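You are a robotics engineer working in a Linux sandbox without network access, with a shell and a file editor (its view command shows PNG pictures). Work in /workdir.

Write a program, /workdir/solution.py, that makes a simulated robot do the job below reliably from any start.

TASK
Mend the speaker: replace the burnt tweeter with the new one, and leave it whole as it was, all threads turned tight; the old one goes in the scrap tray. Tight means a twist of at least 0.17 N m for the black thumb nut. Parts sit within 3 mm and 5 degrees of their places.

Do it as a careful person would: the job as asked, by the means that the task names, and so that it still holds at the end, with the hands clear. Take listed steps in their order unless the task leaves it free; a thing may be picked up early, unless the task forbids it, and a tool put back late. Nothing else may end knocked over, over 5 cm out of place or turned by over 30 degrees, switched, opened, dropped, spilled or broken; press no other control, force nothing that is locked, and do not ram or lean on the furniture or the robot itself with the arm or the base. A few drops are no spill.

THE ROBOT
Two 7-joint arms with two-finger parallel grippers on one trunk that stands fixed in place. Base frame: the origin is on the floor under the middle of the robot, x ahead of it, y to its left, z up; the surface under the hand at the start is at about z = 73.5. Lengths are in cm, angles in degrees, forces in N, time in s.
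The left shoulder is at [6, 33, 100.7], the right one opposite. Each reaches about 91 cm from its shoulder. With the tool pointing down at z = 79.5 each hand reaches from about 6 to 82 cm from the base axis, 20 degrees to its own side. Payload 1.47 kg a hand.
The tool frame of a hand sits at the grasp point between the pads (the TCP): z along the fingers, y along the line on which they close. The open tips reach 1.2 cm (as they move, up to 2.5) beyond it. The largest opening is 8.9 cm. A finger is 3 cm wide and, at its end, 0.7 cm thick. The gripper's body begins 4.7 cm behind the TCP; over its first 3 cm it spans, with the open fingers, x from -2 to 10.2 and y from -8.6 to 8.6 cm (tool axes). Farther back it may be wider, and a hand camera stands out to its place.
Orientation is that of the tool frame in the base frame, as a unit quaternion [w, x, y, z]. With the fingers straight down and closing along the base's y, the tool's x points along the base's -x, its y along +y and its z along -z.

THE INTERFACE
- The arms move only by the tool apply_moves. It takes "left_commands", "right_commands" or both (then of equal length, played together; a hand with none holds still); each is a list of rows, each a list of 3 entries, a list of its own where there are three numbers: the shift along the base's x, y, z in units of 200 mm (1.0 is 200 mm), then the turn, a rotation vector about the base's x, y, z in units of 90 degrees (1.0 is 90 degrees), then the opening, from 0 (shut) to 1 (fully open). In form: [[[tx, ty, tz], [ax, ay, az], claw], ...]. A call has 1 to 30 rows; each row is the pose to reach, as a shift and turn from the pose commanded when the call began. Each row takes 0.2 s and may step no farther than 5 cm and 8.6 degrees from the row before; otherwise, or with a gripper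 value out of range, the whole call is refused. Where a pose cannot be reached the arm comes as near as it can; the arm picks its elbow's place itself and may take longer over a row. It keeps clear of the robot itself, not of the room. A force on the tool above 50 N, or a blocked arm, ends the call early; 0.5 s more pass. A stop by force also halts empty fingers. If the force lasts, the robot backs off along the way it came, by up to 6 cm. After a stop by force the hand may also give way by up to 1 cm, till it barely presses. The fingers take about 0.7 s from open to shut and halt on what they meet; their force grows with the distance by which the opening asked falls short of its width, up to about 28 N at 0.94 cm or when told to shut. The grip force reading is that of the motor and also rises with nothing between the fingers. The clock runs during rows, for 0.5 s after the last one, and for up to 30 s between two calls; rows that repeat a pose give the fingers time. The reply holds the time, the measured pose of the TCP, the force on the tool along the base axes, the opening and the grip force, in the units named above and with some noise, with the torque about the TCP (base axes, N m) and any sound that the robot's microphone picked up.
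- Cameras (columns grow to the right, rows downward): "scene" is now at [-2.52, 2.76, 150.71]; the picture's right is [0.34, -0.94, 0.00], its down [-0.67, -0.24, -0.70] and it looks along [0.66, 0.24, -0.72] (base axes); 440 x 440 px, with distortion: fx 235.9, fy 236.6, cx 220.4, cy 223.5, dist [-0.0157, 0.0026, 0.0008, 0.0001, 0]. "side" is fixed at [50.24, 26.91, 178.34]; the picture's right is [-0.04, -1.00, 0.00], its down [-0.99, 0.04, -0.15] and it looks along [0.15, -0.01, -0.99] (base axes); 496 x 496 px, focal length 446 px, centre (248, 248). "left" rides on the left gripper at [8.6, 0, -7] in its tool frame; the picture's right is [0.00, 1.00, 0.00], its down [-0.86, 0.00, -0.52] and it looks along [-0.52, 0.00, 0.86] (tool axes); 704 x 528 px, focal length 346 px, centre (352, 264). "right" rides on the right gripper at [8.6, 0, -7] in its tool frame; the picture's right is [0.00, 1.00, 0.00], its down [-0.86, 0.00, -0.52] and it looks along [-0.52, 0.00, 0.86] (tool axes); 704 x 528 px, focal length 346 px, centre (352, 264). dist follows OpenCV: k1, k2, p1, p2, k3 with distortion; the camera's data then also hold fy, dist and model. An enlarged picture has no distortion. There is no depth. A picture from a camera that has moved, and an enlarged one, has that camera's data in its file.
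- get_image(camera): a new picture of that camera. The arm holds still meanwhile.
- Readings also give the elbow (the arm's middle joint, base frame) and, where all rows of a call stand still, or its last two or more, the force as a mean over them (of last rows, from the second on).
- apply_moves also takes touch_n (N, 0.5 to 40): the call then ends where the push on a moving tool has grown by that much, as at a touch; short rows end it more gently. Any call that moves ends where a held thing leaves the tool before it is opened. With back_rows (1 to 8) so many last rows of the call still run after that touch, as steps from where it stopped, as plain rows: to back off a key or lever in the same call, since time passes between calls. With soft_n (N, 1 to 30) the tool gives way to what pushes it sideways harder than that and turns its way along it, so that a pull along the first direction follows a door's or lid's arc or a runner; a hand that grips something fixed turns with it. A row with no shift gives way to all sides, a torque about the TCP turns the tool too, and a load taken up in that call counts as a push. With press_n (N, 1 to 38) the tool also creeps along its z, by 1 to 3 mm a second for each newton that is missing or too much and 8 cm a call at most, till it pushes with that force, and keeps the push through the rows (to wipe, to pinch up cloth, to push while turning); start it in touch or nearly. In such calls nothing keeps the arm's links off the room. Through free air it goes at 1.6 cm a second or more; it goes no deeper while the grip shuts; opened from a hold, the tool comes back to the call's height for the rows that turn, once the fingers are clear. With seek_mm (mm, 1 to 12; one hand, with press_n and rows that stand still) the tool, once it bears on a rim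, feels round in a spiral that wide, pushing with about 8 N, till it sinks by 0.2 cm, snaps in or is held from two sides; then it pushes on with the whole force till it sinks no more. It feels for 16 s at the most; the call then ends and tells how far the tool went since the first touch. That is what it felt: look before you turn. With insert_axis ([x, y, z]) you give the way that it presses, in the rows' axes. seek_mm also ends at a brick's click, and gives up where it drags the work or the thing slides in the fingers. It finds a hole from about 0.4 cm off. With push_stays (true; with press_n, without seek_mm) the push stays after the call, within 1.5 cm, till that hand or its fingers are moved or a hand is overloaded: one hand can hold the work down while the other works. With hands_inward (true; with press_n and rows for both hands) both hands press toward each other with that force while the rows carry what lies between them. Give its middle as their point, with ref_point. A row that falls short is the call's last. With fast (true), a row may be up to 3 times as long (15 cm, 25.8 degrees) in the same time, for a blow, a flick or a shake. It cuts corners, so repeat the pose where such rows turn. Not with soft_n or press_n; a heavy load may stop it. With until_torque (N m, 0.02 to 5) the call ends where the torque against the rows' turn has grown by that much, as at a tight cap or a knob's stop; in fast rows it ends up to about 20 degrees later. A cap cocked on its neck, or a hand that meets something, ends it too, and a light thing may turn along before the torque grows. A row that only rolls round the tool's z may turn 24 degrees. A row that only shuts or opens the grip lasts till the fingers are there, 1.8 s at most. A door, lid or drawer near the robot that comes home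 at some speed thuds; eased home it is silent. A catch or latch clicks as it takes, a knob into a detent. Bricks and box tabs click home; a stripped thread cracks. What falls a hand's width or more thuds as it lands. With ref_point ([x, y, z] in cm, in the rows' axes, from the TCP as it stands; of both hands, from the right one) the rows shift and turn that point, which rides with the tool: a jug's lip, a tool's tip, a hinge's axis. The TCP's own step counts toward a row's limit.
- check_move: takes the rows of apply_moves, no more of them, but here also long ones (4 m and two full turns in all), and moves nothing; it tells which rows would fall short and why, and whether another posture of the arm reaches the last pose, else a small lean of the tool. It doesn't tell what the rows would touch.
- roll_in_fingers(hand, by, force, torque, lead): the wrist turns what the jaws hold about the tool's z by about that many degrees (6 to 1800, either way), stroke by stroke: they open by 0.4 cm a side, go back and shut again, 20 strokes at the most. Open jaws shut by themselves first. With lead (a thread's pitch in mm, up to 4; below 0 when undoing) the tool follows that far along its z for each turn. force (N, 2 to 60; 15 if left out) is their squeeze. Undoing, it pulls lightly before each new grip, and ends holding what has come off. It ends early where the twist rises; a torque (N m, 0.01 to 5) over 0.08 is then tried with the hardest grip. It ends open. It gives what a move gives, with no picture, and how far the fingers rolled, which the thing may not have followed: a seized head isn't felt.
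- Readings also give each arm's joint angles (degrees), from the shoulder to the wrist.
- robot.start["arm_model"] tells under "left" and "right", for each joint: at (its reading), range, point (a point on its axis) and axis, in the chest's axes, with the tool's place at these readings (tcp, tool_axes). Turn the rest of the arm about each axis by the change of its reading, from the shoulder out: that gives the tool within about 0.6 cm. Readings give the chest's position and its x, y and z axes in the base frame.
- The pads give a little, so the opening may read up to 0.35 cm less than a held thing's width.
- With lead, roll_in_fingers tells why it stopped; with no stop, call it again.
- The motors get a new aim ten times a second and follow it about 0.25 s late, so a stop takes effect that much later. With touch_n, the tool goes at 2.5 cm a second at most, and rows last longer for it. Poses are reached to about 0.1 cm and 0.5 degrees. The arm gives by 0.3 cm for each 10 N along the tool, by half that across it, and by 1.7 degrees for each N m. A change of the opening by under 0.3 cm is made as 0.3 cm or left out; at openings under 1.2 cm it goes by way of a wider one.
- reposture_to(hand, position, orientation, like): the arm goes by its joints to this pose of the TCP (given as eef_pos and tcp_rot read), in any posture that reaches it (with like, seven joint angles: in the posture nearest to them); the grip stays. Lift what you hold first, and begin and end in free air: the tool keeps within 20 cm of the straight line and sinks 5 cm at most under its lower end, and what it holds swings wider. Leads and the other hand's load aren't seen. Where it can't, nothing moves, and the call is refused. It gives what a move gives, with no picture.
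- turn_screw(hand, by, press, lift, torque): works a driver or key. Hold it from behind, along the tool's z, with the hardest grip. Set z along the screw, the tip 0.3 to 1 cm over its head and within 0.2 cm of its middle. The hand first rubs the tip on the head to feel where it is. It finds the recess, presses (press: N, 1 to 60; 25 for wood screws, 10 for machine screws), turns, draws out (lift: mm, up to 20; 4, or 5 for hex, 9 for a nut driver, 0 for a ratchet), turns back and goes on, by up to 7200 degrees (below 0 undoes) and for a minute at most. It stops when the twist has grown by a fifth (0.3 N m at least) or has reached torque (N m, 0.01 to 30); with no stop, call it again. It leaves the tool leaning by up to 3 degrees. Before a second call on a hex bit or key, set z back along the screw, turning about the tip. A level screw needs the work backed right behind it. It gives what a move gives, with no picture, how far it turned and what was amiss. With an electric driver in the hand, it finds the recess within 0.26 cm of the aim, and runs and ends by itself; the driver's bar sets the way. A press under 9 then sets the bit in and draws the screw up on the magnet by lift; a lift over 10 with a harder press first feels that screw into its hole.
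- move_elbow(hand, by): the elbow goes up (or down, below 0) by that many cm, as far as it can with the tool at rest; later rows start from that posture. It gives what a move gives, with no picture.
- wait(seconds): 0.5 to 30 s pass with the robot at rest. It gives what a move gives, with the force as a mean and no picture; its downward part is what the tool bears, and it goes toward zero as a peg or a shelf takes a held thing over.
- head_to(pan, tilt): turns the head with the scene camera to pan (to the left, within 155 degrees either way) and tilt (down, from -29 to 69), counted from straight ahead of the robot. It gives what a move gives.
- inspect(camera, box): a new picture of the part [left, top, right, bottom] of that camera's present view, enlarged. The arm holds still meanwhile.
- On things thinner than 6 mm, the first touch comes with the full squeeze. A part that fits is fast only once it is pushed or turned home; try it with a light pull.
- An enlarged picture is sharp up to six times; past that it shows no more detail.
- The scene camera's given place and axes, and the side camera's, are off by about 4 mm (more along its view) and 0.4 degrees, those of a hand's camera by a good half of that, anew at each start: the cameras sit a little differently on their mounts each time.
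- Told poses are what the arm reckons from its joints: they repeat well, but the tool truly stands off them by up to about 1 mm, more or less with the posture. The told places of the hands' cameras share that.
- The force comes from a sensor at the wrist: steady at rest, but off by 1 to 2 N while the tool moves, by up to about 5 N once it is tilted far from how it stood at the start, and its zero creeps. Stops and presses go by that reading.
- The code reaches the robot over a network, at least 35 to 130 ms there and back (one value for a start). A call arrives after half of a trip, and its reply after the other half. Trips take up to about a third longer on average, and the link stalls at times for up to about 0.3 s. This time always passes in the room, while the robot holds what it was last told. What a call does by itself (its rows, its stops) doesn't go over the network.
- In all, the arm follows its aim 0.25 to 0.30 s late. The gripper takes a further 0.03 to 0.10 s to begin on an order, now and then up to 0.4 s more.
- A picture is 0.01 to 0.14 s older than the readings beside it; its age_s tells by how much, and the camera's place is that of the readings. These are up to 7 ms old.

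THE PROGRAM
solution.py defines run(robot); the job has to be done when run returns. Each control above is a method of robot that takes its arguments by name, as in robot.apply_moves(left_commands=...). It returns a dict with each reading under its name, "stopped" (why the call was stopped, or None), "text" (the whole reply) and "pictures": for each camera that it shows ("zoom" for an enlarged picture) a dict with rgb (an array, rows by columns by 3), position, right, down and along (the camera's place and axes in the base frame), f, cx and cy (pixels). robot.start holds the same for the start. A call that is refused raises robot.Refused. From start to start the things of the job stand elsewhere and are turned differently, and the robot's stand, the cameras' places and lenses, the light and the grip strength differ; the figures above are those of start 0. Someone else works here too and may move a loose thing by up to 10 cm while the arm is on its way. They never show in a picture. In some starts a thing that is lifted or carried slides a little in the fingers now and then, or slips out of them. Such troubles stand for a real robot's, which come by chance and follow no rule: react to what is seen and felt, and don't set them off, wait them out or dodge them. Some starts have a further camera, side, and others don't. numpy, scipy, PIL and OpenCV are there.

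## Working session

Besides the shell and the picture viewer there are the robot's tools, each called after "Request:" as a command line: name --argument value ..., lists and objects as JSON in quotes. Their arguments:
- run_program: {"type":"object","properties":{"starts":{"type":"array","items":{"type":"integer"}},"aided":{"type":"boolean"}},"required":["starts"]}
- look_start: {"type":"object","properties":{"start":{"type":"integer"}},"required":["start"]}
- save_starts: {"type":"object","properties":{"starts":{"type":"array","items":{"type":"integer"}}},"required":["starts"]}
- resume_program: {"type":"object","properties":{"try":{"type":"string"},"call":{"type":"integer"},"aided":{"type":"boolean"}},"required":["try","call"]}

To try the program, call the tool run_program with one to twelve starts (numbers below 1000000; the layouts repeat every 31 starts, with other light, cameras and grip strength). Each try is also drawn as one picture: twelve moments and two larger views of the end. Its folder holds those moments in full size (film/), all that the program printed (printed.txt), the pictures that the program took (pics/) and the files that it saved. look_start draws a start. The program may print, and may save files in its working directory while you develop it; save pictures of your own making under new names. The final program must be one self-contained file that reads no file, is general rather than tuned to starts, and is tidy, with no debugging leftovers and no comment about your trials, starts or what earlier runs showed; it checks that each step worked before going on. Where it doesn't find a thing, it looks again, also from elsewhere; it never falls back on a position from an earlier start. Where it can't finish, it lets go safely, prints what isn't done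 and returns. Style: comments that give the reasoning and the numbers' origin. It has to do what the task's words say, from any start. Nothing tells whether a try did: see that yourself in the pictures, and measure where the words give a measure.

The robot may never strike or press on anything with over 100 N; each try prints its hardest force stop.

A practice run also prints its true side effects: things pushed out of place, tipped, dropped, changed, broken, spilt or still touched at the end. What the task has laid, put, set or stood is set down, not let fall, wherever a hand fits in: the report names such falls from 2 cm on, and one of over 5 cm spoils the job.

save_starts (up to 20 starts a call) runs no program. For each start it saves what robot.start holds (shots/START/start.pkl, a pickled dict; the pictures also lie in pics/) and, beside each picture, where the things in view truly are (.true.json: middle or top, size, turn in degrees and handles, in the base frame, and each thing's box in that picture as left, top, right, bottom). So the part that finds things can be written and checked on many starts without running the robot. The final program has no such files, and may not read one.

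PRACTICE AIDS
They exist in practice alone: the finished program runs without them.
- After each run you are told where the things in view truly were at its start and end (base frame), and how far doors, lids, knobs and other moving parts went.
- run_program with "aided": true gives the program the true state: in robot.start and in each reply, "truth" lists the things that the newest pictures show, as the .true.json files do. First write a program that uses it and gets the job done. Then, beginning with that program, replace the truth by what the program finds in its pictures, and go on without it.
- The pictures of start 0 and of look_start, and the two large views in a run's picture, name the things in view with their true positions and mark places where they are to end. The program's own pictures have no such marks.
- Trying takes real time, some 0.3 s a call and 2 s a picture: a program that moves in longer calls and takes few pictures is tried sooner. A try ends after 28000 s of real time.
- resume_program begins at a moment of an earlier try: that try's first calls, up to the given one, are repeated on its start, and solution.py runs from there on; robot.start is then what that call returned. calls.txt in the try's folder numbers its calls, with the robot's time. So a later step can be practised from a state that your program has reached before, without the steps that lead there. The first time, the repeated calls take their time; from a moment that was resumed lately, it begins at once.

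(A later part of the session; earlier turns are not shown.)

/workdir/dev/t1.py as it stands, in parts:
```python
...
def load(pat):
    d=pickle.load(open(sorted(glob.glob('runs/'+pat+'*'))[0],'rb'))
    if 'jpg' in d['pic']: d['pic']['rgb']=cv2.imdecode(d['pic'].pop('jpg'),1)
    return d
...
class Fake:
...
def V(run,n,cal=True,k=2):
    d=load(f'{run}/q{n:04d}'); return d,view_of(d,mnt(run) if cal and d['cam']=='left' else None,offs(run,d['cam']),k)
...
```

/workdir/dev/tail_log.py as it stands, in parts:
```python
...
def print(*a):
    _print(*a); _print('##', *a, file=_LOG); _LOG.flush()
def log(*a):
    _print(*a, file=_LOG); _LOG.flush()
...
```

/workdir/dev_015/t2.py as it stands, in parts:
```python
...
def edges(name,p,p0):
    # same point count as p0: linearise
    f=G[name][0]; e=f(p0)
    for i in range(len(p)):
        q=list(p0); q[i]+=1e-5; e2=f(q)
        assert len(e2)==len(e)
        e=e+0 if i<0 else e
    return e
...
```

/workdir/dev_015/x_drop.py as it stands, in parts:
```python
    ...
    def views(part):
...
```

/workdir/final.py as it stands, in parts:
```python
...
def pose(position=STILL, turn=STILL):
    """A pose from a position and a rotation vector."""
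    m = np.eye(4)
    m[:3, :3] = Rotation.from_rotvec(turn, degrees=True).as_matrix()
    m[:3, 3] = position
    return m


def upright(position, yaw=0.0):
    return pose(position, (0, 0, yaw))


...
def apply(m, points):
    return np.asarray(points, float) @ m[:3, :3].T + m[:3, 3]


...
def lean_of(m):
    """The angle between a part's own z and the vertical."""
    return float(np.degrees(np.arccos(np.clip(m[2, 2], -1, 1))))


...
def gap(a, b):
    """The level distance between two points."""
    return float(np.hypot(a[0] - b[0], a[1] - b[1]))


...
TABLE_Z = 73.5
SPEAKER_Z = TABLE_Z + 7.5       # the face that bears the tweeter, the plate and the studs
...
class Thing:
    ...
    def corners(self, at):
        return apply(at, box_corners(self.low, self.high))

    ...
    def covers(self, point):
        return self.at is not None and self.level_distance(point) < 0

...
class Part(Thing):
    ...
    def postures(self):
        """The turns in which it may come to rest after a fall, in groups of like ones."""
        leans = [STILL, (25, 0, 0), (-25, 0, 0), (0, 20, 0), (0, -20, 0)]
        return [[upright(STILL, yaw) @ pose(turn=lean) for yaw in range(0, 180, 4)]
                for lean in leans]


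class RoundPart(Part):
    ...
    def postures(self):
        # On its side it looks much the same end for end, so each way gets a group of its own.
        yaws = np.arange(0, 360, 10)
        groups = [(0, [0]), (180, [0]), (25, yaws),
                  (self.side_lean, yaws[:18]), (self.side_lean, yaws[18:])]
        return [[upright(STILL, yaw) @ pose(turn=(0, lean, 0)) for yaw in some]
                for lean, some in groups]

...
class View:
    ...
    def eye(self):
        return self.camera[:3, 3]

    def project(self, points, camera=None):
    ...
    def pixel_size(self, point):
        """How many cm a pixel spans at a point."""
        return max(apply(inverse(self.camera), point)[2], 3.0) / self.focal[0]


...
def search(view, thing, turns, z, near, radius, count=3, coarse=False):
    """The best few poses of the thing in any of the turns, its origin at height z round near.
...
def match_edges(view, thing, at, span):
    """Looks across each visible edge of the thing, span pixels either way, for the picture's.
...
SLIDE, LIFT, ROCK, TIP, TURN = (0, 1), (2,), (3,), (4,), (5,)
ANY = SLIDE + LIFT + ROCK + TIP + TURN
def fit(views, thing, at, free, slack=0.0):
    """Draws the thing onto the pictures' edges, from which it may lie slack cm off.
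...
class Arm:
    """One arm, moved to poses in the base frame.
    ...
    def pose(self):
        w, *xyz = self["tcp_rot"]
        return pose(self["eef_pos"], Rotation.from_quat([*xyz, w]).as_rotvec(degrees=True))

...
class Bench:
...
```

View /workdir/pics/s218.png

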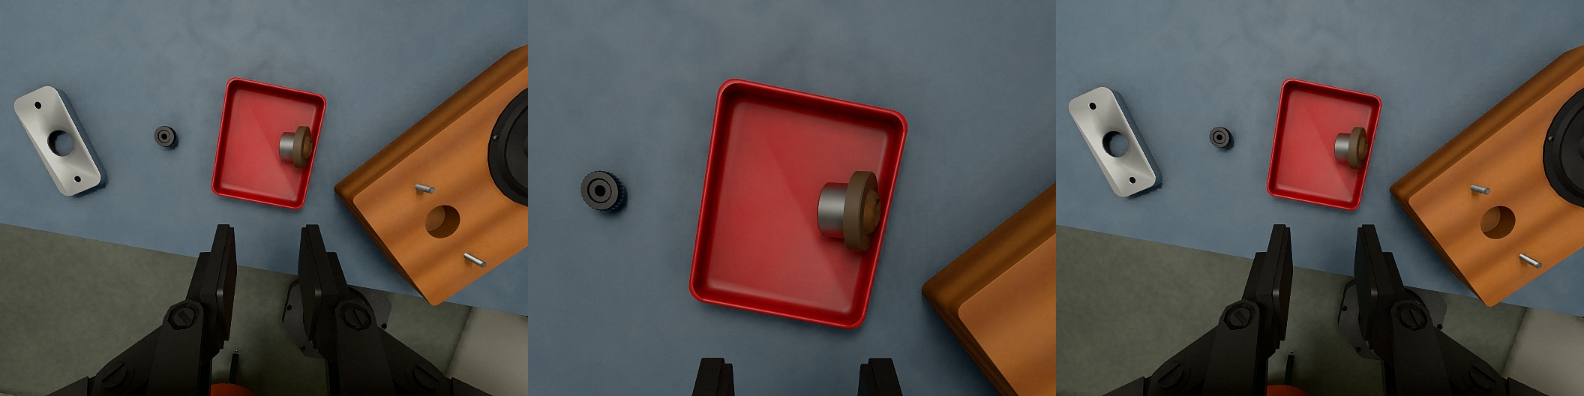

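```bash
cd /workdir && cat dev/p3_vision.py; sed -n 107,140p dev/p2_parts.py; ls dev
```

```text
# ----------------------------------------------------------------------------------------------
# Seeing: a part is found by its edges, which keep their place whatever the light and colour cast
# ----------------------------------------------------------------------------------------------


class View:
    """One picture of an arm's hand camera. It is rough till that camera has been calibrated."""

    def __init__(self, picture, arm, shrink=1.0):
        self.arm, self.rough = arm, arm.mount is None
        self.told = np.eye(4)
        axes = np.column_stack([picture["right"], picture["down"], picture["along"]])
        self.told[:3, :3] = Rotation.from_matrix(axes).as_matrix()
        self.told[:3, 3] = picture["position"] - np.mean(arm.offsets, 0)
        self.camera = self.told if self.rough else self.told @ arm.mount
        full = np.asarray(picture["rgb"], np.float32)
        size = np.array(full.shape[1::-1])
        self.rgb = cv2.resize(full, np.round(size / shrink).astype(int),
                              interpolation=cv2.INTER_AREA)
        scale = self.rgb.shape[1::-1] / size
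        self.focal = scale * [picture["f"], picture.get("fy", picture["f"])]
        # The told centre counts from the picture's corner, arrays from the first pixel's middle.
        self.centre = scale * [picture["cx"], picture["cy"]] - 0.5
        self.dist = picture.get("dist")
        # On a root scale an edge between two dark faces counts nearly as one between light ones.
        self.tone = cv2.GaussianBlur(np.sqrt(self.rgb + 12.0), (0, 0), 0.9)
        self.clear = np.ones(self.rgb.shape[:2], np.uint8)
        for hull in finger_hulls(arm["width"]):
            self.hide(apply(arm.pose, hull))

    @property
    def eye(self):
        return self.camera[:3, 3]

    def project(self, points, camera=None):
        p = apply(inverse(self.camera if camera is None else camera), points)
        q = p[..., :2] / np.maximum(p[..., 2:], 0.5)
        if self.dist is not None:
            k1, k2, p1, p2, k3 = self.dist
            x, y = np.clip(q[..., 0], -2, 2), np.clip(q[..., 1], -2, 2)
            r2 = x * x + y * y
            radial = 1 + r2 * (k1 + r2 * (k2 + r2 * k3))
            q = np.stack([x * radial + 2 * p1 * x * y + p2 * (r2 + 2 * x * x),
                          y * radial + 2 * p2 * x * y + p1 * (r2 + 2 * y * y)], -1)
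        return q * self.focal + self.centre

    def hide(self, corners):
        """Leaves out what a convex body with these corners covers."""
        hull = cv2.convexHull(np.clip(self.project(corners), -9000, 9000).astype(np.int32))
        cv2.fillConvexPoly(self.clear, hull, 0)

    def shows(self, pixels):
        rows, columns = self.clear.shape
        u, v = np.moveaxis(np.round(np.clip(pixels, -9000, 9000)).astype(int), -1, 0)
        inside = (u >= 3) & (u < columns - 3) & (v >= 3) & (v < rows - 3)
        return inside & (self.clear[np.clip(v, 0, rows - 1), np.clip(u, 0, columns - 1)] > 0)

    def sample(self, image, pixels):
        return cv2.remap(image, pixels.astype(np.float32), None, cv2.INTER_LINEAR,
                         borderMode=cv2.BORDER_REPLICATE)

    def colour(self, points):
        """The median colour at those of the points that show, or None."""
        pixels = self.project(points)
        pixels = pixels[self.shows(pixels)]
        return np.median(self.sample(self.rgb, pixels[None])[0], 0) if len(pixels) > 2 else None

    def pixel_size(self, point):
        """How many cm a pixel spans at a point."""
        return max(apply(inverse(self.camera), point)[2], 3.0) / self.focal[0]


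def level_grid(low, high, step, z):
    x, y = np.meshgrid(np.arange(low[0], high[0], step), np.arange(low[1], high[1], step))
    return np.stack([x, y, np.full_like(x, z)], -1)


def edge_field(view, grid):
    """Redraws the view from straight above and gives each cell's edge as a doubled-angle vector.

    Doubling the angle makes dark-to-light and light-to-dark the same edge. The length saturates,
    so that a faint edge all round a part outweighs a strong one along a piece of it.
    """
    pixels = view.project(grid)
    flat = cv2.GaussianBlur(view.sample(view.tone, pixels), (0, 0), 0.8)
    gx, gy = (cv2.Sobel(flat, cv2.CV_32F, dx, 1 - dx) / 8 for dx in (1, 0))
    field = np.stack([(gx * gx - gy * gy).sum(-1), (2 * gx * gy).sum(-1)], -1)
    field /= (gx * gx + gy * gy).sum(-1, keepdims=True) + 0.12 ** 2
    return field * view.shows(pixels)[..., None].astype(np.float32)


def search(view, thing, turns, z, near, radius, count=3, coarse=False):
    """The best few poses of the thing in any of the turns, its origin at height z round near.

    A coarse search goes by the plainest edges alone and has larger cells, so the turns may be
    farther off. Its finds lie well apart, so that one straight edge doesn't yield them all.
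    """
    origin = np.array([near[0], near[1], z])
    cell, apart = thing.size * np.array([1 / 16, 1] if coarse else [1 / 55, 1 / 4])
    shapes = [thing.showing(shifted(turn, origin), view.eye) for turn in turns]
    shapes = [edges[bound] if coarse else edges for edges, bound in shapes]
    shapes = [(apply(turn, s[:, :3]), apply(turn, s[:, 3:])) for turn, s in zip(turns, shapes)]
    heights = np.concatenate([points[:, 2] for points, _ in shapes])
    if not len(heights):
        return []
    # The picture is redrawn at the height of most edges; the others go there along the sight.
    level = np.median(heights)
    slant = (view.eye - origin)[:2] / (view.eye[2] - z - level)
    shapes = [(p[:, :2] - (p[:, 2:] - level) * slant, t[:, :2] - t[:, 2:] * slant)
              for p, t in shapes]
    step = max(view.pixel_size(origin + (0, 0, level)), cell, radius / 400)
    half = int(max(np.abs(points).max(initial=0) for points, _ in shapes) / step) + 2
    border = radius + (half + 1) * step
    grid = level_grid(origin[:2] - border, origin[:2] + border, step, z + level)
    field = edge_field(view, grid)
    best = np.full(np.subtract(grid.shape[:2], 2 * half), -1, np.float32)
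    best_turn = np.zeros(best.shape, int)
    for number, (points, runs) in enumerate(shapes):
        columns, rows = np.round(points / step).astype(int).T + half
        angle = 2 * np.arctan2(runs[:, 0], -runs[:, 1])
        pattern = np.zeros((2 * half + 1, 2 * half + 1, 2), np.float32)
        np.add.at(pattern, (rows, columns), np.c_[np.cos(angle), np.sin(angle)])
        score = cv2.matchTemplate(field, pattern / max(len(points), 70), cv2.TM_CCORR)
        best_turn[score > best] = number
        best = np.maximum(best, score)
    found = []
    for _ in range(40):
        _, score, _, (column, row) = cv2.minMaxLoc(best)
        if score < 0.1 or len(found) == count:
            break
        cv2.circle(best, (column, row), max(2, int(apart / step)), -1.0, -1)
        at = shifted(turns[best_turn[row, column]], (*grid[row + half, column + half, :2], z))
        if has_its_colour(view, thing, at):
            found.append(at)
    return found


def has_its_colour(view, thing, at):
    if thing.tint is None:
        return True
    colour = view.colour(apply(at, thing.swatch))
    return colour is not None and thing.tint(*colour)


def match_edges(view, thing, at, span):
    """Looks across each visible edge of the thing, span pixels either way, for the picture's.

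    Returns the model points, the edge normals in the picture, the matched pixels, a weight
    from 0 (no edge there) to 1, and which edges the picture was bound to show.
    """
    edges, bound = thing.showing(at, view.eye)
    pixels = view.project(apply(at, edges[:, :3]))
    keep = view.shows(pixels)
    edges, bound, pixels = edges[keep], bound[keep], pixels[keep]
    if not len(edges):
        return edges[:, :3], pixels, pixels, np.zeros(0), bound
    along = unit(view.project(apply(at, edges[:, :3] + 0.01 * edges[:, 3:])) - pixels)
    across = np.c_[along[:, 1], -along[:, 0]]
    offsets = np.arange(-span - 1, span + 1.01, 0.5)
    line = pixels[:, None] + offsets[None, :, None] * across[:, None]
    profile = sum(view.sample(view.tone, line + k * along[:, None]) for k in (-1, 0, 1)) / 3
    slope = np.linalg.norm(profile[:, 2:] - profile[:, :-2], axis=-1)
    left, middle, right = slope[:, :-2], slope[:, 1:-1], slope[:, 2:]
    offsets = offsets[2:-2]
    strength = middle ** 2 / (middle ** 2 + 0.15 ** 2)
    merit = (middle >= left) & (middle > right)
    merit = merit * strength * middle ** 0.25 * np.exp(-0.5 * (offsets / (0.7 * span)) ** 2)
    pick = (np.arange(len(edges)), merit.argmax(1))
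    bend = np.minimum(left[pick] - 2 * middle[pick] + right[pick], -1e-6)
    offset = offsets[pick[1]] + np.clip(0.25 * (left[pick] - right[pick]) / bend, -0.25, 0.25)
    weight = np.where(merit[pick] > 0, strength[pick], 0.0)
    return edges[:, :3], across, pixels + offset[:, None] * across, weight, bound


def misfit(view, matches, at, scale, camera=None):
    """The pixel errors, so bent that a wrong match beyond scale counts little (Cauchy's loss)."""
    points, across, pixels, weight, _ = matches
    off = ((view.project(apply(at, points), camera) - pixels) * across).sum(1)
    return np.sign(off) * scale * np.sqrt(np.log1p(weight * (off / scale) ** 2))


# What a fit may change: shifts along the base's axes, and turns about the thing's own.
SLIDE, LIFT, ROCK, TIP, TURN = (0, 1), (2,), (3,), (4,), (5,)
ANY = SLIDE + LIFT + ROCK + TIP + TURN


def fit(views, thing, at, free, slack=0.0):
    """Draws the thing onto the pictures' edges, from which it may lie slack cm off.

    Returns the pose, the share of its visible edge points that lie on an edge, and their number.
    """
    def changed(values):
        full = np.zeros(6)
        full[free] = values
        return shifted(at @ pose(turn=10 * full[3:]), full[:3])

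    def errors(values):
        # The small pull toward the start keeps what the edges don't tell from running off.
        new = changed(values)
        return np.concatenate([0.3 * values, *(misfit(view, matched, new, reach / 4)
                                               for view, matched in zip(views, matches))])

    free = [way for way in free if thing.period or way not in TURN]
    span = np.clip(slack / views[0].pixel_size(at[:3, 3]), 4, 16)
    for reach in [*np.geomspace(span, 2, 2 if span < 6 else 3), 2.0]:
        matches = [match_edges(view, thing, at, reach) for view in views]
        if sum(matched[3].sum() for matched in matches) < 10:
            return at, 0.0, 0.0
        at = changed(least_squares(errors, np.zeros(len(free)), max_nfev=15).x)
    met = sought = 0.0
    for view in views:
        points, across, pixels, weight, bound = match_edges(view, thing, at, 2.0)
        off = ((view.project(apply(at, points)) - pixels) * across).sum(1)
        met += (weight * (np.abs(off) < 1.0)).sum()
        sought += np.maximum(bound, weight).sum()
    # Under 70 points are too few to tell a thing by, so those lacking count as missed.
    return at, met / max(sought, 70), met


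def settle(view, thing, guess, slack):
    """Fits the thing at the height and lean of the guess. Returns what fit returns."""
    z, big = guess[2, 3], thing.size > 10
    at, share, met = loose = fit([view], thing, guess, SLIDE + TURN, slack)
    if share > 0.15 and view.rough:
        # As told, the camera may stand 0.8 cm too near or too far. That changes the size, of a
        # big thing by more than one fit makes up for.
        sight = unit(view.eye - at[:3, 3])
        starts = [shifted(at, nearer * sight) for nearer in ((0, -0.8, 0.8) if big else (0,))]
        loose = max((fit([view], thing, start, SLIDE + TURN + LIFT, 0.7 if big else 0.4)
                     for start in starts), key=lambda found: found[2])
    if loose[1] > 0.35 and big:
        # On a big thing even the 1 mm by which the hand's told pose is off shows.
        loose = fit([view], thing, loose[0], ANY)
    if abs(loose[0][2, 3] - z) > 1.5 or lean_of(loose[0]) > 2 or loose[1] < share:
        return at, share, met
    return upright((*loose[0][:2, 3], z), yaw_of(loose[0])) if big else at, *loose[1:]


def any_way(views, part, floors, near, radius, count):
    """Fits of a part that may lie any way on any of the floors, as (pose, share), best first."""
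    fits = []
    for turns, floor in itertools.product(part.postures(), floors):
        z = floor - part.corners(turns[0])[:, 2].min()
        for at in search(views[0], part, turns, z, near, radius, count, coarse=True):
            at = fit(views, part, fit(views, part, at, ANY, 0.4)[0], ANY)[0]
            # Each view stands off by its own 1 mm or so, and is judged without that.
            share, met = np.mean([fit([view], part, at, SLIDE)[1:] for view in views], 0)
            # Postures with like silhouettes differ in the inner edges, so here all of them count.
            sought = np.mean([len(part.showing(at, view.eye)[0]) for view in views])
            fits.append((met ** 2 / max(sought, 70), at, share))
    return [found[1:] for found in sorted(fits, key=lambda found: -found[0])]


def calibrate(views, speaker, poses):
    """The correction of the camera's told pose that makes the views agree on the speaker.

    poses are the speaker's poses as fitted in each view. Taken with the wrist turned to different
    sides, the views show the mounting error as a disagreement. Returns the correction, the
    speaker's pose and the median misfit in pixels.
    """
    def unpack(v):
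        # The views can't tell a lower camera from a higher speaker, so its height is held.
        return pose(v[:3], v[3:6]), upright((*v[6:8], SPEAKER_Z), v[8])

    def errors(v):
        mount, at = unpack(v)
        fits = [misfit(view, m, at, scale, view.told @ mount) for view, m in zip(views, matches)]
        return np.concatenate([*fits, 2 * v[:6]])

    values = np.r_[np.zeros(6), poses[0][:2, 3], yaw_of(poses[0])]
    for scale in (4, 1, 0.5, 0.5):
        if scale != 1:
            matches = [match_edges(view, speaker, at, 2.5) for view, at in zip(views, poses)]
        result = least_squares(errors, values)
        values = result.x
        mount, at = unpack(values)
        poses = [at] * len(views)
        for view in views:
            view.camera = view.told @ mount
    return mount, at, float(np.median(np.abs(result.fun)))


class Table:
    """A map of where the table top was seen to be bare."""

    STEP = 0.5

    def __init__(self):
        self.grid = level_grid((35, -60), (105, 100), self.STEP, TABLE_Z)
        self.bare = np.zeros(self.grid.shape[:2], bool)

    def update(self, view, speaker):
        """Bare is what is even and coloured like most of the ground round the speaker."""
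        pixels = view.project(self.grid)
        ray = view.eye - self.grid
        shown = view.shows(pixels) & (np.hypot(ray[..., 0], ray[..., 1]) < 1.2 * ray[..., 2])
        sample = shown & self.bare
        if sample.sum() < 200:
            sample = shown & (np.abs(speaker.level_distance(self.grid) - 9) < 6)
        if sample.sum() < 200:
            return
        shade = np.log(view.sample(view.tone, pixels))
        steep = np.hypot(*np.gradient(shade, axis=(0, 1))).max(-1)
        shade -= np.median(shade[sample], 0)
        light = shade.mean(-1)
        cast = np.linalg.norm(shade - light[..., None], axis=-1)
        like = (cast < 0.08) & (np.abs(light) < 0.3) & (steep < 0.06)
        self.bare |= shown & like

    def room(self):
        """For each cell, how far the nearest one is that is not known to be bare."""
        return cv2.distanceTransform(self.bare.astype(np.uint8), cv2.DIST_L2, 5) * self.STEP

    def avoid(self, point):
        self.bare &= np.linalg.norm(self.grid[..., :2] - point[:2], axis=-1) > 2


class RoundPart(Part):
    """A part made of drums (radius, bottom, top), which lies on its side at side_lean degrees.

    screen is what may stand in front of it. Of a black one, only the silhouette always shows.
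    """

    def __init__(self, name, edges, drums, side_lean, screen, black=False, **more):
        self.drums, self.side_lean = np.array(drums), side_lean
        self.screen, self.black = screen, black
        radius, _, top = np.round(self.drums.max(0), 1)
        box = [(-radius, -radius, self.drums[:, 1].min()), (radius, radius, top)]
        super().__init__(name, edges, [box], 0, **more)

    def postures(self):
        # On its side it looks much the same end for end, so each way gets a group of its own.
        yaws = np.arange(0, 360, 10)
        groups = [(0, [0]), (180, [0]), (25, yaws),
                  (self.side_lean, yaws[:18]), (self.side_lean, yaws[18:])]
        return [[upright(STILL, yaw) @ pose(turn=(0, lean, 0)) for yaw in some]
                for lean, some in groups]

    def pierced(self, points, rays, start):
        """Whether each line runs through a drum, farther than start from its point."""
        radius, bottom, top = (self.drums + (-0.04, 0.04, -0.04)).T  # grazing doesn't count
        (x, y, z), (dx, dy, dz) = points.T[..., None], rays.T[..., None] + 1e-9
        level = dx * dx + dy * dy
        middle = -(x * dx + y * dy) / level
        half = np.sqrt(np.maximum(middle ** 2 - (x * x + y * y - radius ** 2) / level, 0))
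        enter, leave = np.sort([(bottom - z) / dz, (top - z) / dz], axis=0)
        enter = np.maximum(np.maximum(enter, middle - half), start)
        return (np.minimum(leave, middle + half) > enter).any(1)

    def showing(self, at, eye):
        own, edges = apply(inverse(at), eye), [self.edges]
cal30.pkl
e1.py
e2.py
e3.py
e30.py
e31.py
e32.py
e33.py
e34.py
e35.py
e4.py
e5.py
e6.py
e7.py
lib0.py
marg.py
mont.py
p0_head.py
p1_geom.py
p2_parts.py
p3_vision.py
p4_arm.py
p5_job.py
pm.py
shapes.py
solution_013.py
sub.py
t1.py
t10.py
t11.py
t12.py
t13.py
t14.py
t15.py
t16.py
t17.py
t18.py
t19.py
t2.py
t20.py
t21.py
t22.py
t23.py
t24.py
t3.py
t30.py
t31.py
t32.py
t33.py
t34.py
t35.py
t36.py
t37.py
t4.py
t5.py
t6.py
t7.py
t8.py
t9.py
tail_log.py
x_drop.py
x_exp.py
x_exp2.py
x_exp3.py
x_slip.py
x_tight.py
x_undo.py
```

```bash
cd /workdir && sed -n 139,165p dev/p2_parts.py; cat dev/t36.py | head -40; cat dev/lib0.py | head -40
```

```text
    def showing(self, at, eye):
        own, edges = apply(inverse(at), eye), [self.edges]
        aside = np.hypot(*own[:2])
        for radius, bottom, top in self.drums[self.drums[:, 0] < aside]:
            # A drum's wall is outlined where the lines of sight touch it.
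            count = int(12 * (top - bottom) / self.size * aside / np.linalg.norm(own))
            for angle in np.arctan2(own[1], own[0]) + np.arccos(radius / aside) * np.array([-1, 1]):
                edges += [[radius * np.cos(angle), radius * np.sin(angle), z, 0, 0, 1]
                          for z in np.linspace(bottom, top, count + 2)[1:-1]]
        edges = np.vstack(edges)
        edges = edges[~self.pierced(edges[:, :3], unit(own - edges[:, :3]), 0.05)
                      & ~self.screen.hides(apply(at, edges[:, :3]), eye)]
        # Seen from the side, several rings fall on one line, which must count only once.
        flat = edges[:, :3] @ np.linalg.svd(own[None])[2][1:].T
        edges = edges[np.unique(np.round(flat * 13 / self.size), axis=0, return_index=True)[1]]
        points, rays = edges[:, :3], unit(own - edges[:, :3])
        across = unit(np.cross(rays, edges[:, 3:]))
        inner = [self.pierced(points + side * across, rays, -9) for side in (-0.12, 0.12)]
        return edges, ~(self.black & inner[0] & inner[1])


def make_speaker():
    """The origin is the middle of the tweeter's hole; x runs along the studs."""
    edges = [outline(7.5, 12.5, 0.6, 0, 0.5, (0, -6.8)), ring(6.0, 0.15, 0.5, (0, -11.8))]
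    studs = [[(x - 0.3, -0.3, 0), (x + 0.3, 0.3, STUD_HEIGHT)] for x in (-STUD_X, STUD_X)]
    # Its straight edges also fit well where it is shifted along them, so more of them must show.
    return Thing("speaker", edges, [[(-7.5, -19.3, -7.5), (7.5, 5.7, 0)], *studs], 360, sure=0.72)
exec(open('dev/t1.py').read())
import re
from multiprocessing import Pool
def make(nearers,slack):
  def settle(view, thing, guess, slack0):
    z, big = guess[2, 3], thing.size > 10
    at, share, met = loose = fit([view], thing, guess, SLIDE + TURN, slack0)
    if share > 0.2 and view.rough:
        sight = unit(view.eye - at[:3, 3])
        loose = max((fit([view], thing, shifted(at, n * sight), SLIDE + TURN + LIFT, slack) for n in nearers), key=lambda f: f[2])
    if loose[1] > 0.35 and big:
        loose = fit([view], thing, loose[0], ANY)
    if abs(loose[0][2, 3] - z) > 1.5 or lean_of(loose[0]) > 2 or loose[1] < share:
        return at, share, met
    return upright((*loose[0][:2, 3], z), yaw_of(loose[0])) if big else at, *loose[1:]
  return settle
def one(run):
    global settle
    ns=[int(l.split()[0]) for l in open(f'runs/{run}/log.txt') if 'get_image look<study_speaker' in l][:5]
    m,sp,_=pickle.load(open(f'runs/{run}/cal.pkl','rb')); out=[]
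    for var in eval(sys.argv[2]):
        settle=make(*var); bad=tot=0; rng=np.random.default_rng(1); t0=time.time()
        for n in ns:
            for dz in (-0.9,0.9):
                d,v=V(run,n,cal=False); v.camera=v.told@m@pose((*rng.normal(0,.25,2),dz),rng.normal(0,.25,3))
                b=Bench(Fake(d['last'])); b.speaker.at=shifted(sp,(*rng.normal(0,.3,2),0)); ok=b.see_again(v,b.speaker)
                tot+=1; bad+=not(ok and gap(b.speaker.place,sp[:3,3])<1.6)
        out.append(f'{bad}/{tot} {time.time()-t0:.0f}s')
    return run,out
if __name__=='__main__':
    with Pool(2) as p:
        for run,out in p.imap(one,[r[5:] for r in sorted(glob.glob('runs/'+sys.argv[1]))]): print(run,out,flush=True)
import numpy as np, pickle, time
from scipy.spatial.transform import Rotation as R
np.set_printoptions(precision=2,suppress=True,linewidth=200)
def rot(q): return R.from_quat([q[1],q[2],q[3],q[0]])
def quat(r):
    q=r.as_quat(); return [float(q[3]),float(q[0]),float(q[1]),float(q[2])]
def down(yaw,tilt=0):
    # yaw 180: camera on the far side. tilt>0: fingers point toward the camera's side
    return R.from_euler('z',yaw,degrees=True)*R.from_quat([0,1,0,0])*R.from_euler('y',tilt,degrees=True)
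def fk(m,q):
    Rm=np.eye(3); t=np.zeros(3)
    for a,p,ax,qq in zip(m['at'],m['point'],m['axis'],q):
        r=R.from_rotvec(np.array(ax)/np.linalg.norm(ax)*np.radians(qq-a)).as_matrix(); p=np.array(p)
        t=t+Rm@(p-r@p); Rm=Rm@r
    return Rm@np.array(m['tcp'])+t+np.array([0,0,100.7]), Rm@np.array(m['tool_axes']).T
def ik(m,p,o,q0):
    from scipy.optimize import least_squares
    def res(q):
        a,b=fk(m,q)
        return np.r_[a-p,R.from_matrix(b@o.as_matrix().T).as_rotvec(degrees=True)*.3,0.01*q[2],0.01*q[4]]
    s=least_squares(res,q0); return s.x,np.linalg.norm(s.fun[:6])
SKIP=('left_','right_','chest','head','clock')
class B:
    def __init__(s,robot): s.r=robot; s.last=robot.start; s.tr=robot.start.get('truth',[]); s.op={'left':1.,'right':1.}
    def p(s,h): return np.array(s.last[h+'_eef_pos'])
    def o(s,h): return rot(s.last[h+'_tcp_rot'])
    def show(s,h,tag=''):
        L=s.last; o=s.o(h).as_matrix()
        extra=[l for l in L['text'].split('\n') if not l.startswith(SKIP) and 'joints allow' not in l]
        print(f"{tag} t{L['clock']} p{s.p(h)} yaw{np.degrees(np.arctan2(-o[0,1],o[1,1])):.1f} z{o[:,2]} F{L[h+'_contact_force']} T{L[h+'_ft_torque']} w{L[h+'_width']} g{L[h+'_grip_force']} st={str(L['stopped'])[:60]}",*[e[:80] for e in extra if not e.startswith('stopped in row')])
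    def call(s,name,h,tag='',**kw):
        t0=time.time(); s.last=getattr(s.r,name)(**kw); s.show(h,(tag or name)+f' r{time.time()-t0:.1f}'); return s.last
    def go(s,h,p=None,o=None,op=None,step=4,hold=0,tag='go',**kw):
        p0=s.p(h); r0=s.o(h)
        if op is not None: s.op[h]=op
        d=np.zeros(3) if p is None else np.array(p)-p0
        rv=np.zeros(3) if o is None else (o*r0.inv()).as_rotvec(degrees=True)
        n=int(max(1,np.ceil(np.linalg.norm(d)/step),np.ceil(np.linalg.norm(rv)/8)))
        rows=[[list(d*(i+1)/n/20),list(rv*(i+1)/n/90),s.op[h]] for i in range(n)]
        rows+=rows[-1:]*hold
```

```bash
cd /workdir && cat dev/t1.py; cat > dev/t40.py <<'EOF'
exec(open('dev/t1.py').read())
run='032_start218'
m,sp,_=pickle.load(open(f'runs/{run}/cal.pkl','rb'))
ims=[]
for n in (218,267,270):
    d,v=V(run,n); b=Bench(Fake(d['last'])); b.speaker.at=upright((62.15,25.86,81),49.6); part=b.burnt
    best=None
    for yaw in (-80,-90,-100,-110):
        at=upright((66.71,40.68,76.03),yaw)@pose(turn=(0,67,0))
        r=fit([v],part,at,SLIDE,0.3); r2=fit([v],part,r[0],ANY); r2=fit([v],part,r2[0],ANY)
        print(n,yaw,r[0][:3,3],round(r[1],2),r2[0][:3,3],round(lean_of(r2[0])),round(r2[1],2),v.pixel_size(at[:3,3]))
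        if best is None or r2[1]>best[1]: best=r2
    at=best[0]; im=np.ascontiguousarray(v.rgb.astype(np.uint8)); c=v.project(at[:3,3]).astype(int); h=int(4/v.pixel_size(at[:3,3])); k=500/(2*h)
    crop=cv2.resize(im[c[1]-h:c[1]+h,c[0]-h:c[0]+h],(500,500),interpolation=cv2.INTER_CUBIC)
    P,a,px,w,bound=match_edges(v,part,at,2.0); q=v.project(apply(at,P)); off=((q-px)*a).sum(1)
    for p,ww,o in zip(q,w,off): cv2.circle(crop,tuple(((p-c+h+.5)*k).astype(int).tolist()),2,(0,int(255*ww),255-int(255*ww)) if abs(o)<1 else (255,255,255),-1)
    ims.append(crop[:,:,::-1])
cv2.imwrite('pics/a.png',np.hstack(ims))
EOF
python dev/t40.py
```

```text
import sys,pickle,glob,json,time
exec(open('final.py').read())
np.set_printoptions(precision=3,suppress=True,linewidth=200)
def load(pat):
    d=pickle.load(open(sorted(glob.glob('runs/'+pat+'*'))[0],'rb'))
    if 'jpg' in d['pic']: d['pic']['rgb']=cv2.imdecode(d['pic'].pop('jpg'),1)
    return d
def rect(v,at,z,hx,hy,res):
    g=level_grid((-hx,-hy),(hx,hy),res,z); return v.sample(v.rgb,v.project(apply(at,g)))
def draw(v,thing,at,size=300,pad=10):
    e,bd=thing.showing(at,v.eye); p=v.project(apply(at,e[:,:3])); lo=p.min(0)-pad; hi=p.max(0)+pad; s=size/(hi-lo).max()
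    im=cv2.warpAffine(v.rgb,np.array([[s,0,-lo[0]*s],[0,s,-lo[1]*s]]),(size,size),flags=cv2.INTER_CUBIC)
    im=np.clip((np.clip(im,0,255)/255)**0.7*255,0,255).astype(np.uint8)
    for q,b_ in zip((p-lo)*s,bd): cv2.circle(im,(int(round(q[0])),int(round(q[1]))),1,(0,255,0) if b_ else (255,255,0),-1)
    return im
def sheet(ims,cols,out='pics/a.png'):
    ims=list(ims)
    while len(ims)%cols: ims.append(ims[0]*0)
    cv2.imwrite(out,np.vstack([np.hstack(ims[i:i+cols]) for i in range(0,len(ims),cols)])[...,::-1])
def tool(d):
    h=d['cam']; q=d['last'][h+'_tcp_rot']; m=np.eye(4); m[:3,:3]=Rotation.from_quat([*q[1:],q[0]]).as_matrix(); m[:3,3]=d['last'][h+'_eef_pos']; return m
class Fake:
    def __init__(s,last): s.start=last
def view_of(d,mount=None,off=(0,0,0),k=2):
    a=Arm(Fake(d['last']),d['cam']); a.mount=mount; a.offsets=[np.array(off,float)]
    return View(d['pic'],a,max(1,d['pic']['f']/345.6/k))
def mapim(b,v):
    im=v.sample(v.rgb,v.project(b.table.grid)).astype(np.uint8); m=im.copy(); m[b.table.bare]=(0,200,0)
    return cv2.resize(np.hstack([im,m]).transpose(1,0,2)[::-1,::-1],None,fx=2,fy=2,interpolation=cv2.INTER_NEAREST)
def offs(run,cam='left'):
    import os
    o=[]
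    for f in sorted(glob.glob(f'runs/{run}/q*.pkl')):
        d=pickle.load(open(f,'rb'))
        if d['cam']==cam and d['pic']['f']<400: o.append(d['pic']['position']-apply(tool(d),CAMERA))
    return np.mean(o,0)
def mnt(run):
    try: return pickle.load(open(f'runs/{run}/cal.pkl','rb'))[0]
    except FileNotFoundError: return None
import functools; offs=functools.cache(offs)
def V(run,n,cal=True,k=2):
    d=load(f'{run}/q{n:04d}'); return d,view_of(d,mnt(run) if cal and d['cam']=='left' else None,offs(run,d['cam']),k)
def over(v,edges,at,gain=8):
    pts,ac,px,w,_=match_edges(v,edges,at,4.0); q=v.project(apply(at,pts)); o=((q-px)*ac).sum(1)
    im=v.rgb.astype(np.uint8).copy()
    for p,oo,ww,a in zip(q,o,w,ac):
        c=(0,255,0) if abs(oo)<1 and ww>0.5 else (255,0,255) if ww>0.5 else (255,255,0)
        cv2.circle(im,tuple(np.round(p).astype(int)),1,c,-1); cv2.line(im,tuple(np.round(p).astype(int)),tuple(np.round(p-a*oo*gain).astype(int)),c,1)
    return im
218 -80 [66.725 40.692 76.03 ] 0.46 [66.684 40.705 75.996] 67 0.7 0.044176405522084884
218 -90 [66.773 40.661 76.03 ] 0.38 [66.684 40.681 75.895] 67 0.7 0.044176405522084884
218 -100 [66.762 40.69  76.03 ] 0.3 [66.858 40.663 75.43 ] 67 0.34 0.044176405522084884
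218 -110 [66.719 40.598 76.03 ] 0.29 [66.746 40.664 76.694] 66 0.31 0.044176405522084884
267 -80 [66.751 40.674 76.03 ] 0.48 [66.725 40.685 75.924] 67 0.69 0.04422853502765678
267 -90 [66.8   40.681 76.03 ] 0.34 [66.726 40.691 75.935] 67 0.67 0.04422853502765678
267 -100 [66.739 40.632 76.03 ] 0.3 [66.808 40.646 76.039] 66 0.33 0.04422853502765678
267 -110 [66.742 40.585 76.03 ] 0.31 [66.734 40.609 76.358] 67 0.33 0.04422853502765678
270 -80 [66.694 40.658 76.03 ] 0.46 [66.714 40.722 75.98 ] 67 0.73 0.029680693112482545
270 -90 [66.794 40.676 76.03 ] 0.35 [66.713 40.724 75.975] 67 0.7 0.029680693112482545
270 -100 [66.833 40.708 76.03 ] 0.2 [66.851 40.663 75.977] 67 0.22 0.029680693112482545
270 -110 [66.712 40.642 76.03 ] 0.18 [66.715 40.6   76.059] 67 0.19 0.029680693112482545
```

View /workdir/pics/a.png

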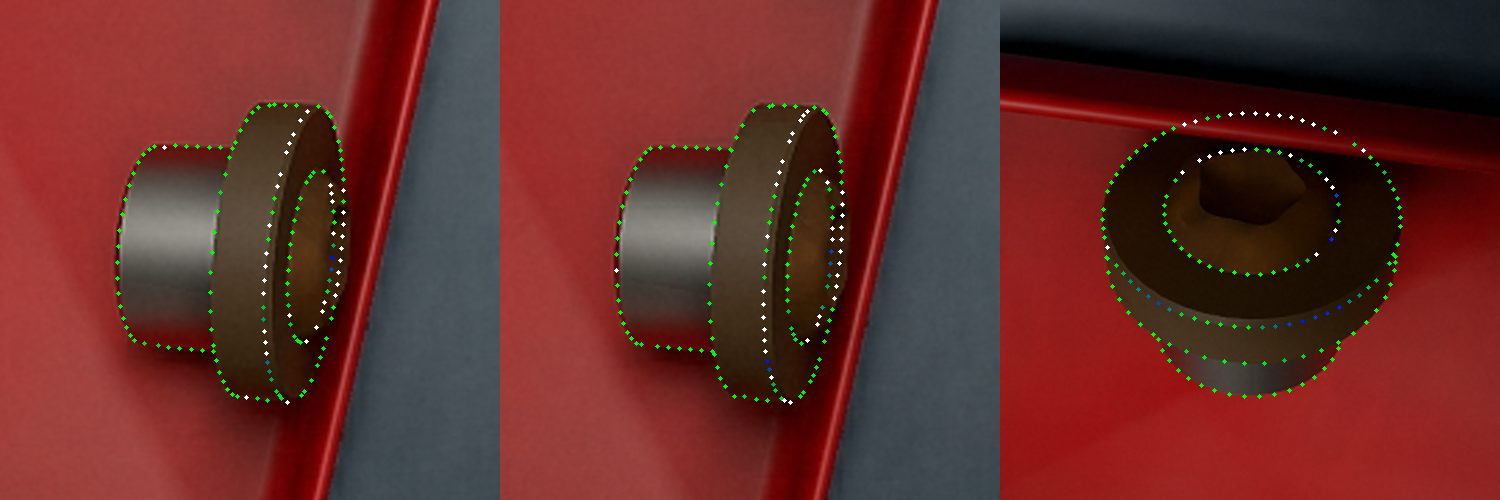

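```bash
cd /workdir && cat > dev/t41.py <<'EOF'
exec(open('dev/t1.py').read())
import re
from multiprocessing import Pool
def cases():
    out=[]
    for run in sorted(r[5:] for p in ('020_*','021_*','031_*','032_*') for r in glob.glob('runs/'+p)):
        pend=[]; sp=None
        for l in open(f'runs/{run}/log.txt'):
            if 'see speaker' in l and 'True' in l.split('TRUE')[0]:
                m=re.search(r'True \[(.*?)\] (\S+)',l); sp=upright([float(x) for x in m[1].split()],float(m[2]))
            if 'inspect look_closely<find_fallen' in l: pend.append((int(l.split()[0]),sp))
            if 'set_claw<close_on' in l: pend=[]
            m=re.search(r'measure (.*?) True \[(.*?)\] (\S+)',l)
            if m:
                out+=[(run,n,s,m[1],np.array([float(x) for x in m[2].split()]),float(m[3])) for n,s in pend]; pend=[]
    return out
def any2(views, part, floors, near, radius, count, mode):
    fits = []
    for turns, floor in itertools.product(part.postures(), floors):
        z = floor - (part.corners(turns[0]) if mode==0 else apply(turns[0], part.edges[:, :3]))[:, 2].min()
        for at in search(views[0], part, turns, z, near, radius, count, coarse=True):
            if mode==2: at = fit(views, part, at, SLIDE+TURN+ROCK+TIP, 0.4)[0]
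            at = fit(views, part, fit(views, part, at, ANY, 0.4)[0], ANY)[0]
            share, met = np.mean([fit([view], part, at, SLIDE)[1:] for view in views], 0)
            fits.append((at, share))
    return fits
def one(c):
    run,n,sp,name,p,lean=c
    d,v=V(run,n); d0,v0=V(run,n-1); mid=v0.eye[:2]
    if gap(mid,p)>8: return None
    a=Arm(Fake(d['last']),'left'); b=Bench(Fake(d['last'])); b.speaker.at=sp; part=[t for t in b.parts if t.name==name][0]
    scale = np.clip(v0.pixel_size(np.array([*mid,TABLE_Z+4])) / min(part.size / 40, 0.05), 1, 4); d,v=V(run,n,k=scale)
    res=[]
    for mode in (0,1,2):
        f=any2([v],part,[TABLE_Z+0.2,TABLE_Z+2.2,SPEAKER_Z,SPEAKER_Z+1.6],mid,8,4,mode)
        ok=lambda at: -2.5<part.corners(at)[:,2].min()-(SPEAKER_Z if b.speaker.covers(at[:3,3]) else TABLE_Z)<3.5
        res.append((round(max([s for at,s in f if gap(at[:3,3],p)<1.3 and ok(at)],default=0),2),round(max([s for at,s in f if gap(at[:3,3],p)>2.5 and ok(at)],default=0),2)))
    return run,n,name,lean,np.array(res).tolist()
if __name__=='__main__':
    with Pool(2) as P:
        for r in P.imap(one,cases()):
            if r: print(*r,flush=True)
EOF
OMP_NUM_THREADS=1 timeout 560 python dev/t41.py 2>&1 | tail -60
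```

```text
020_start12 141 far nut 89.9 [[0.8799999952316284, 0.47999998927116394], [0.8799999952316284, 0.5099999904632568], [0.8799999952316284, 0.5199999809265137]]
020_start12 186 far nut 0.0 [[1.0, 0.550000011920929], [1.0, 0.4699999988079071], [1.0, 0.4099999964237213]]
020_start12 235 face plate 0.0 [[0.9599999785423279, 0.25999999046325684], [0.9599999785423279, 0.25999999046325684], [0.9599999785423279, 0.3100000023841858]]
020_start12 269 face plate 0.0 [[1.0, 0.33000001311302185], [1.0, 0.3400000035762787], [1.0, 0.3400000035762787]]
020_start12 322 burnt tweeter 66.9 [[0.7400000095367432, 0.5400000214576721], [0.7400000095367432, 0.4000000059604645], [0.7400000095367432, 0.38999998569488525]]
020_start12 355 burnt tweeter 0.0 [[0.9599999785423279, 0.4699999988079071], [0.9599999785423279, 0.3799999952316284], [0.9599999785423279, 0.38999998569488525]]
020_start12 388 burnt tweeter 0.0 [[0.9900000095367432, 0.38999998569488525], [0.9900000095367432, 0.3799999952316284], [0.9900000095367432, 0.4000000059604645]]
020_start12 415 burnt tweeter 0.0 [[0.9800000190734863, 0.5899999737739563], [0.9700000286102295, 0.5799999833106995], [0.9800000190734863, 0.6000000238418579]]
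020_start12 654 near nut 0.5 [[0.9200000166893005, 0.699999988079071], [0.9200000166893005, 0.7200000286102295], [0.9200000166893005, 0.7300000190734863]]
020_start12 664 near nut 0.5 [[0.8999999761581421, 0.5600000023841858], [0.8999999761581421, 0.5899999737739563], [0.8999999761581421, 0.699999988079071]]
020_start19 75 near nut 90.3 [[0.8999999761581421, 0.8500000238418579], [0.8999999761581421, 0.8500000238418579], [0.8999999761581421, 0.8500000238418579]]
020_start19 264 near nut 90.3 [[0.8700000047683716, 0.8700000047683716], [0.8700000047683716, 0.8899999856948853], [0.8799999952316284, 0.8799999952316284]]
020_start19 451 near nut 90.3 [[0.8899999856948853, 0.8299999833106995], [0.8899999856948853, 0.8399999737739563], [0.8899999856948853, 0.8399999737739563]]
020_start19 619 near nut 90.3 [[0.9200000166893005, 0.8399999737739563], [0.9200000166893005, 0.8500000238418579], [0.9200000166893005, 0.8500000238418579]]
020_start19 652 near nut 0.0 [[0.949999988079071, 0.6600000262260437], [0.949999988079071, 0.6600000262260437], [0.949999988079071, 0.6600000262260437]]
020_start19 815 new tweeter 0.0 [[0.9700000286102295, 0.4000000059604645], [0.9800000190734863, 0.3499999940395355], [0.9800000190734863, 0.36000001430511475]]
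020_start19 863 face plate 0.0 [[1.0, 0.25999999046325684], [1.0, 0.33000001311302185], [1.0, 0.3400000035762787]]
020_start19 1005 far nut 0.0 [[0.9399999976158142, 0.6299999952316284], [0.9399999976158142, 0.6200000047683716], [0.9399999976158142, 0.6299999952316284]]
020_start19 1063 far nut 0.0 [[0.9300000071525574, 0.8199999928474426], [0.9300000071525574, 0.8199999928474426], [0.9200000166893005, 0.8700000047683716]]
020_start5 173 face plate 0.0 [[1.0, 0.3199999928474426], [1.0, 0.3100000023841858], [1.0, 0.3199999928474426]]
020_start5 244 new tweeter 0.0 [[0.9599999785423279, 0.33000001311302185], [0.949999988079071, 0.30000001192092896], [0.9599999785423279, 0.3400000035762787]]
020_start6 209 new tweeter 66.9 [[0.699999988079071, 0.3400000035762787], [0.699999988079071, 0.33000001311302185], [0.699999988079071, 0.3400000035762787]]
020_start6 241 new tweeter 0.0 [[0.9800000190734863, 0.2800000011920929], [0.9800000190734863, 0.25999999046325684], [0.9800000190734863, 0.27000001072883606]]
020_start6 407 far nut 179.7 [[0.8899999856948853, 0.6200000047683716], [0.9100000262260437, 0.6299999952316284], [0.8999999761581421, 0.6399999856948853]]
020_start6 440 far nut 88.9 [[0.800000011920929, 0.550000011920929], [0.8100000023841858, 0.6200000047683716], [0.800000011920929, 0.6200000047683716]]
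020_start6 673 far nut 88.9 [[0.8100000023841858, 0.7799999713897705], [0.8100000023841858, 0.6700000166893005], [0.8100000023841858, 0.6700000166893005]]
020_start6 706 far nut 0.0 [[0.9700000286102295, 0.5400000214576721], [0.9700000286102295, 0.6299999952316284], [0.9599999785423279, 0.6700000166893005]]
020_start6 814 near nut 0.0 [[0.9800000190734863, 0.33000001311302185], [0.9800000190734863, 0.6499999761581421], [0.9800000190734863, 0.6399999856948853]]
020_start7 75 near nut 0.0 [[0.9700000286102295, 0.6899999976158142], [0.9700000286102295, 0.6800000071525574], [0.9599999785423279, 0.75]]
020_start7 164 far nut 178.6 [[0.9399999976158142, 0.5899999737739563], [0.949999988079071, 0.550000011920929], [0.9399999976158142, 0.550000011920929]]
```

```bash
cd /workdir && sed -i "s/('020_\*','021_\*','031_\*','032_\*')/sys.argv[1:]/; s/np.array(res).tolist()/np.round(np.array(res,float),2).tolist()/" dev/t41.py && OMP_NUM_THREADS=1 timeout 560 python dev/t41.py '031_*' '032_*' '021_*' 2>&1 | tail -60
```

```text
021_start149 194 burnt tweeter 0.0 [[0.86, 0.58], [0.87, 0.49], [0.88, 0.56]]
021_start149 302 face plate 0.0 [[1.0, 0.29], [1.0, 0.29], [1.0, 0.29]]
031_start201 169 face plate 0.0 [[1.0, 0.33], [1.0, 0.32], [1.0, 0.26]]
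031_start201 280 face plate 0.0 [[1.0, 0.32], [1.0, 0.24], [1.0, 0.32]]
031_start209 200 new tweeter 0.0 [[0.98, 0.29], [0.96, 0.27], [0.95, 0.29]]
031_start210 146 far nut 0.0 [[0.98, 0.99], [0.99, 0.99], [0.98, 0.97]]
032_start213 239 face plate 0.0 [[1.0, 0.23], [1.0, 0.23], [1.0, 0.24]]
032_start218 191 burnt tweeter 0.0 [[0.99, 0.47], [0.99, 0.43], [0.99, 0.42]]
032_start218 218 burnt tweeter 67.0 [[0.6, 0.47], [0.48, 0.38], [0.49, 0.39]]
032_start218 267 burnt tweeter 67.0 [[0.51, 0.42], [0.68, 0.39], [0.67, 0.39]]
032_start218 300 burnt tweeter 0.0 [[0.97, 0.44], [0.97, 0.44], [0.96, 0.42]]
```

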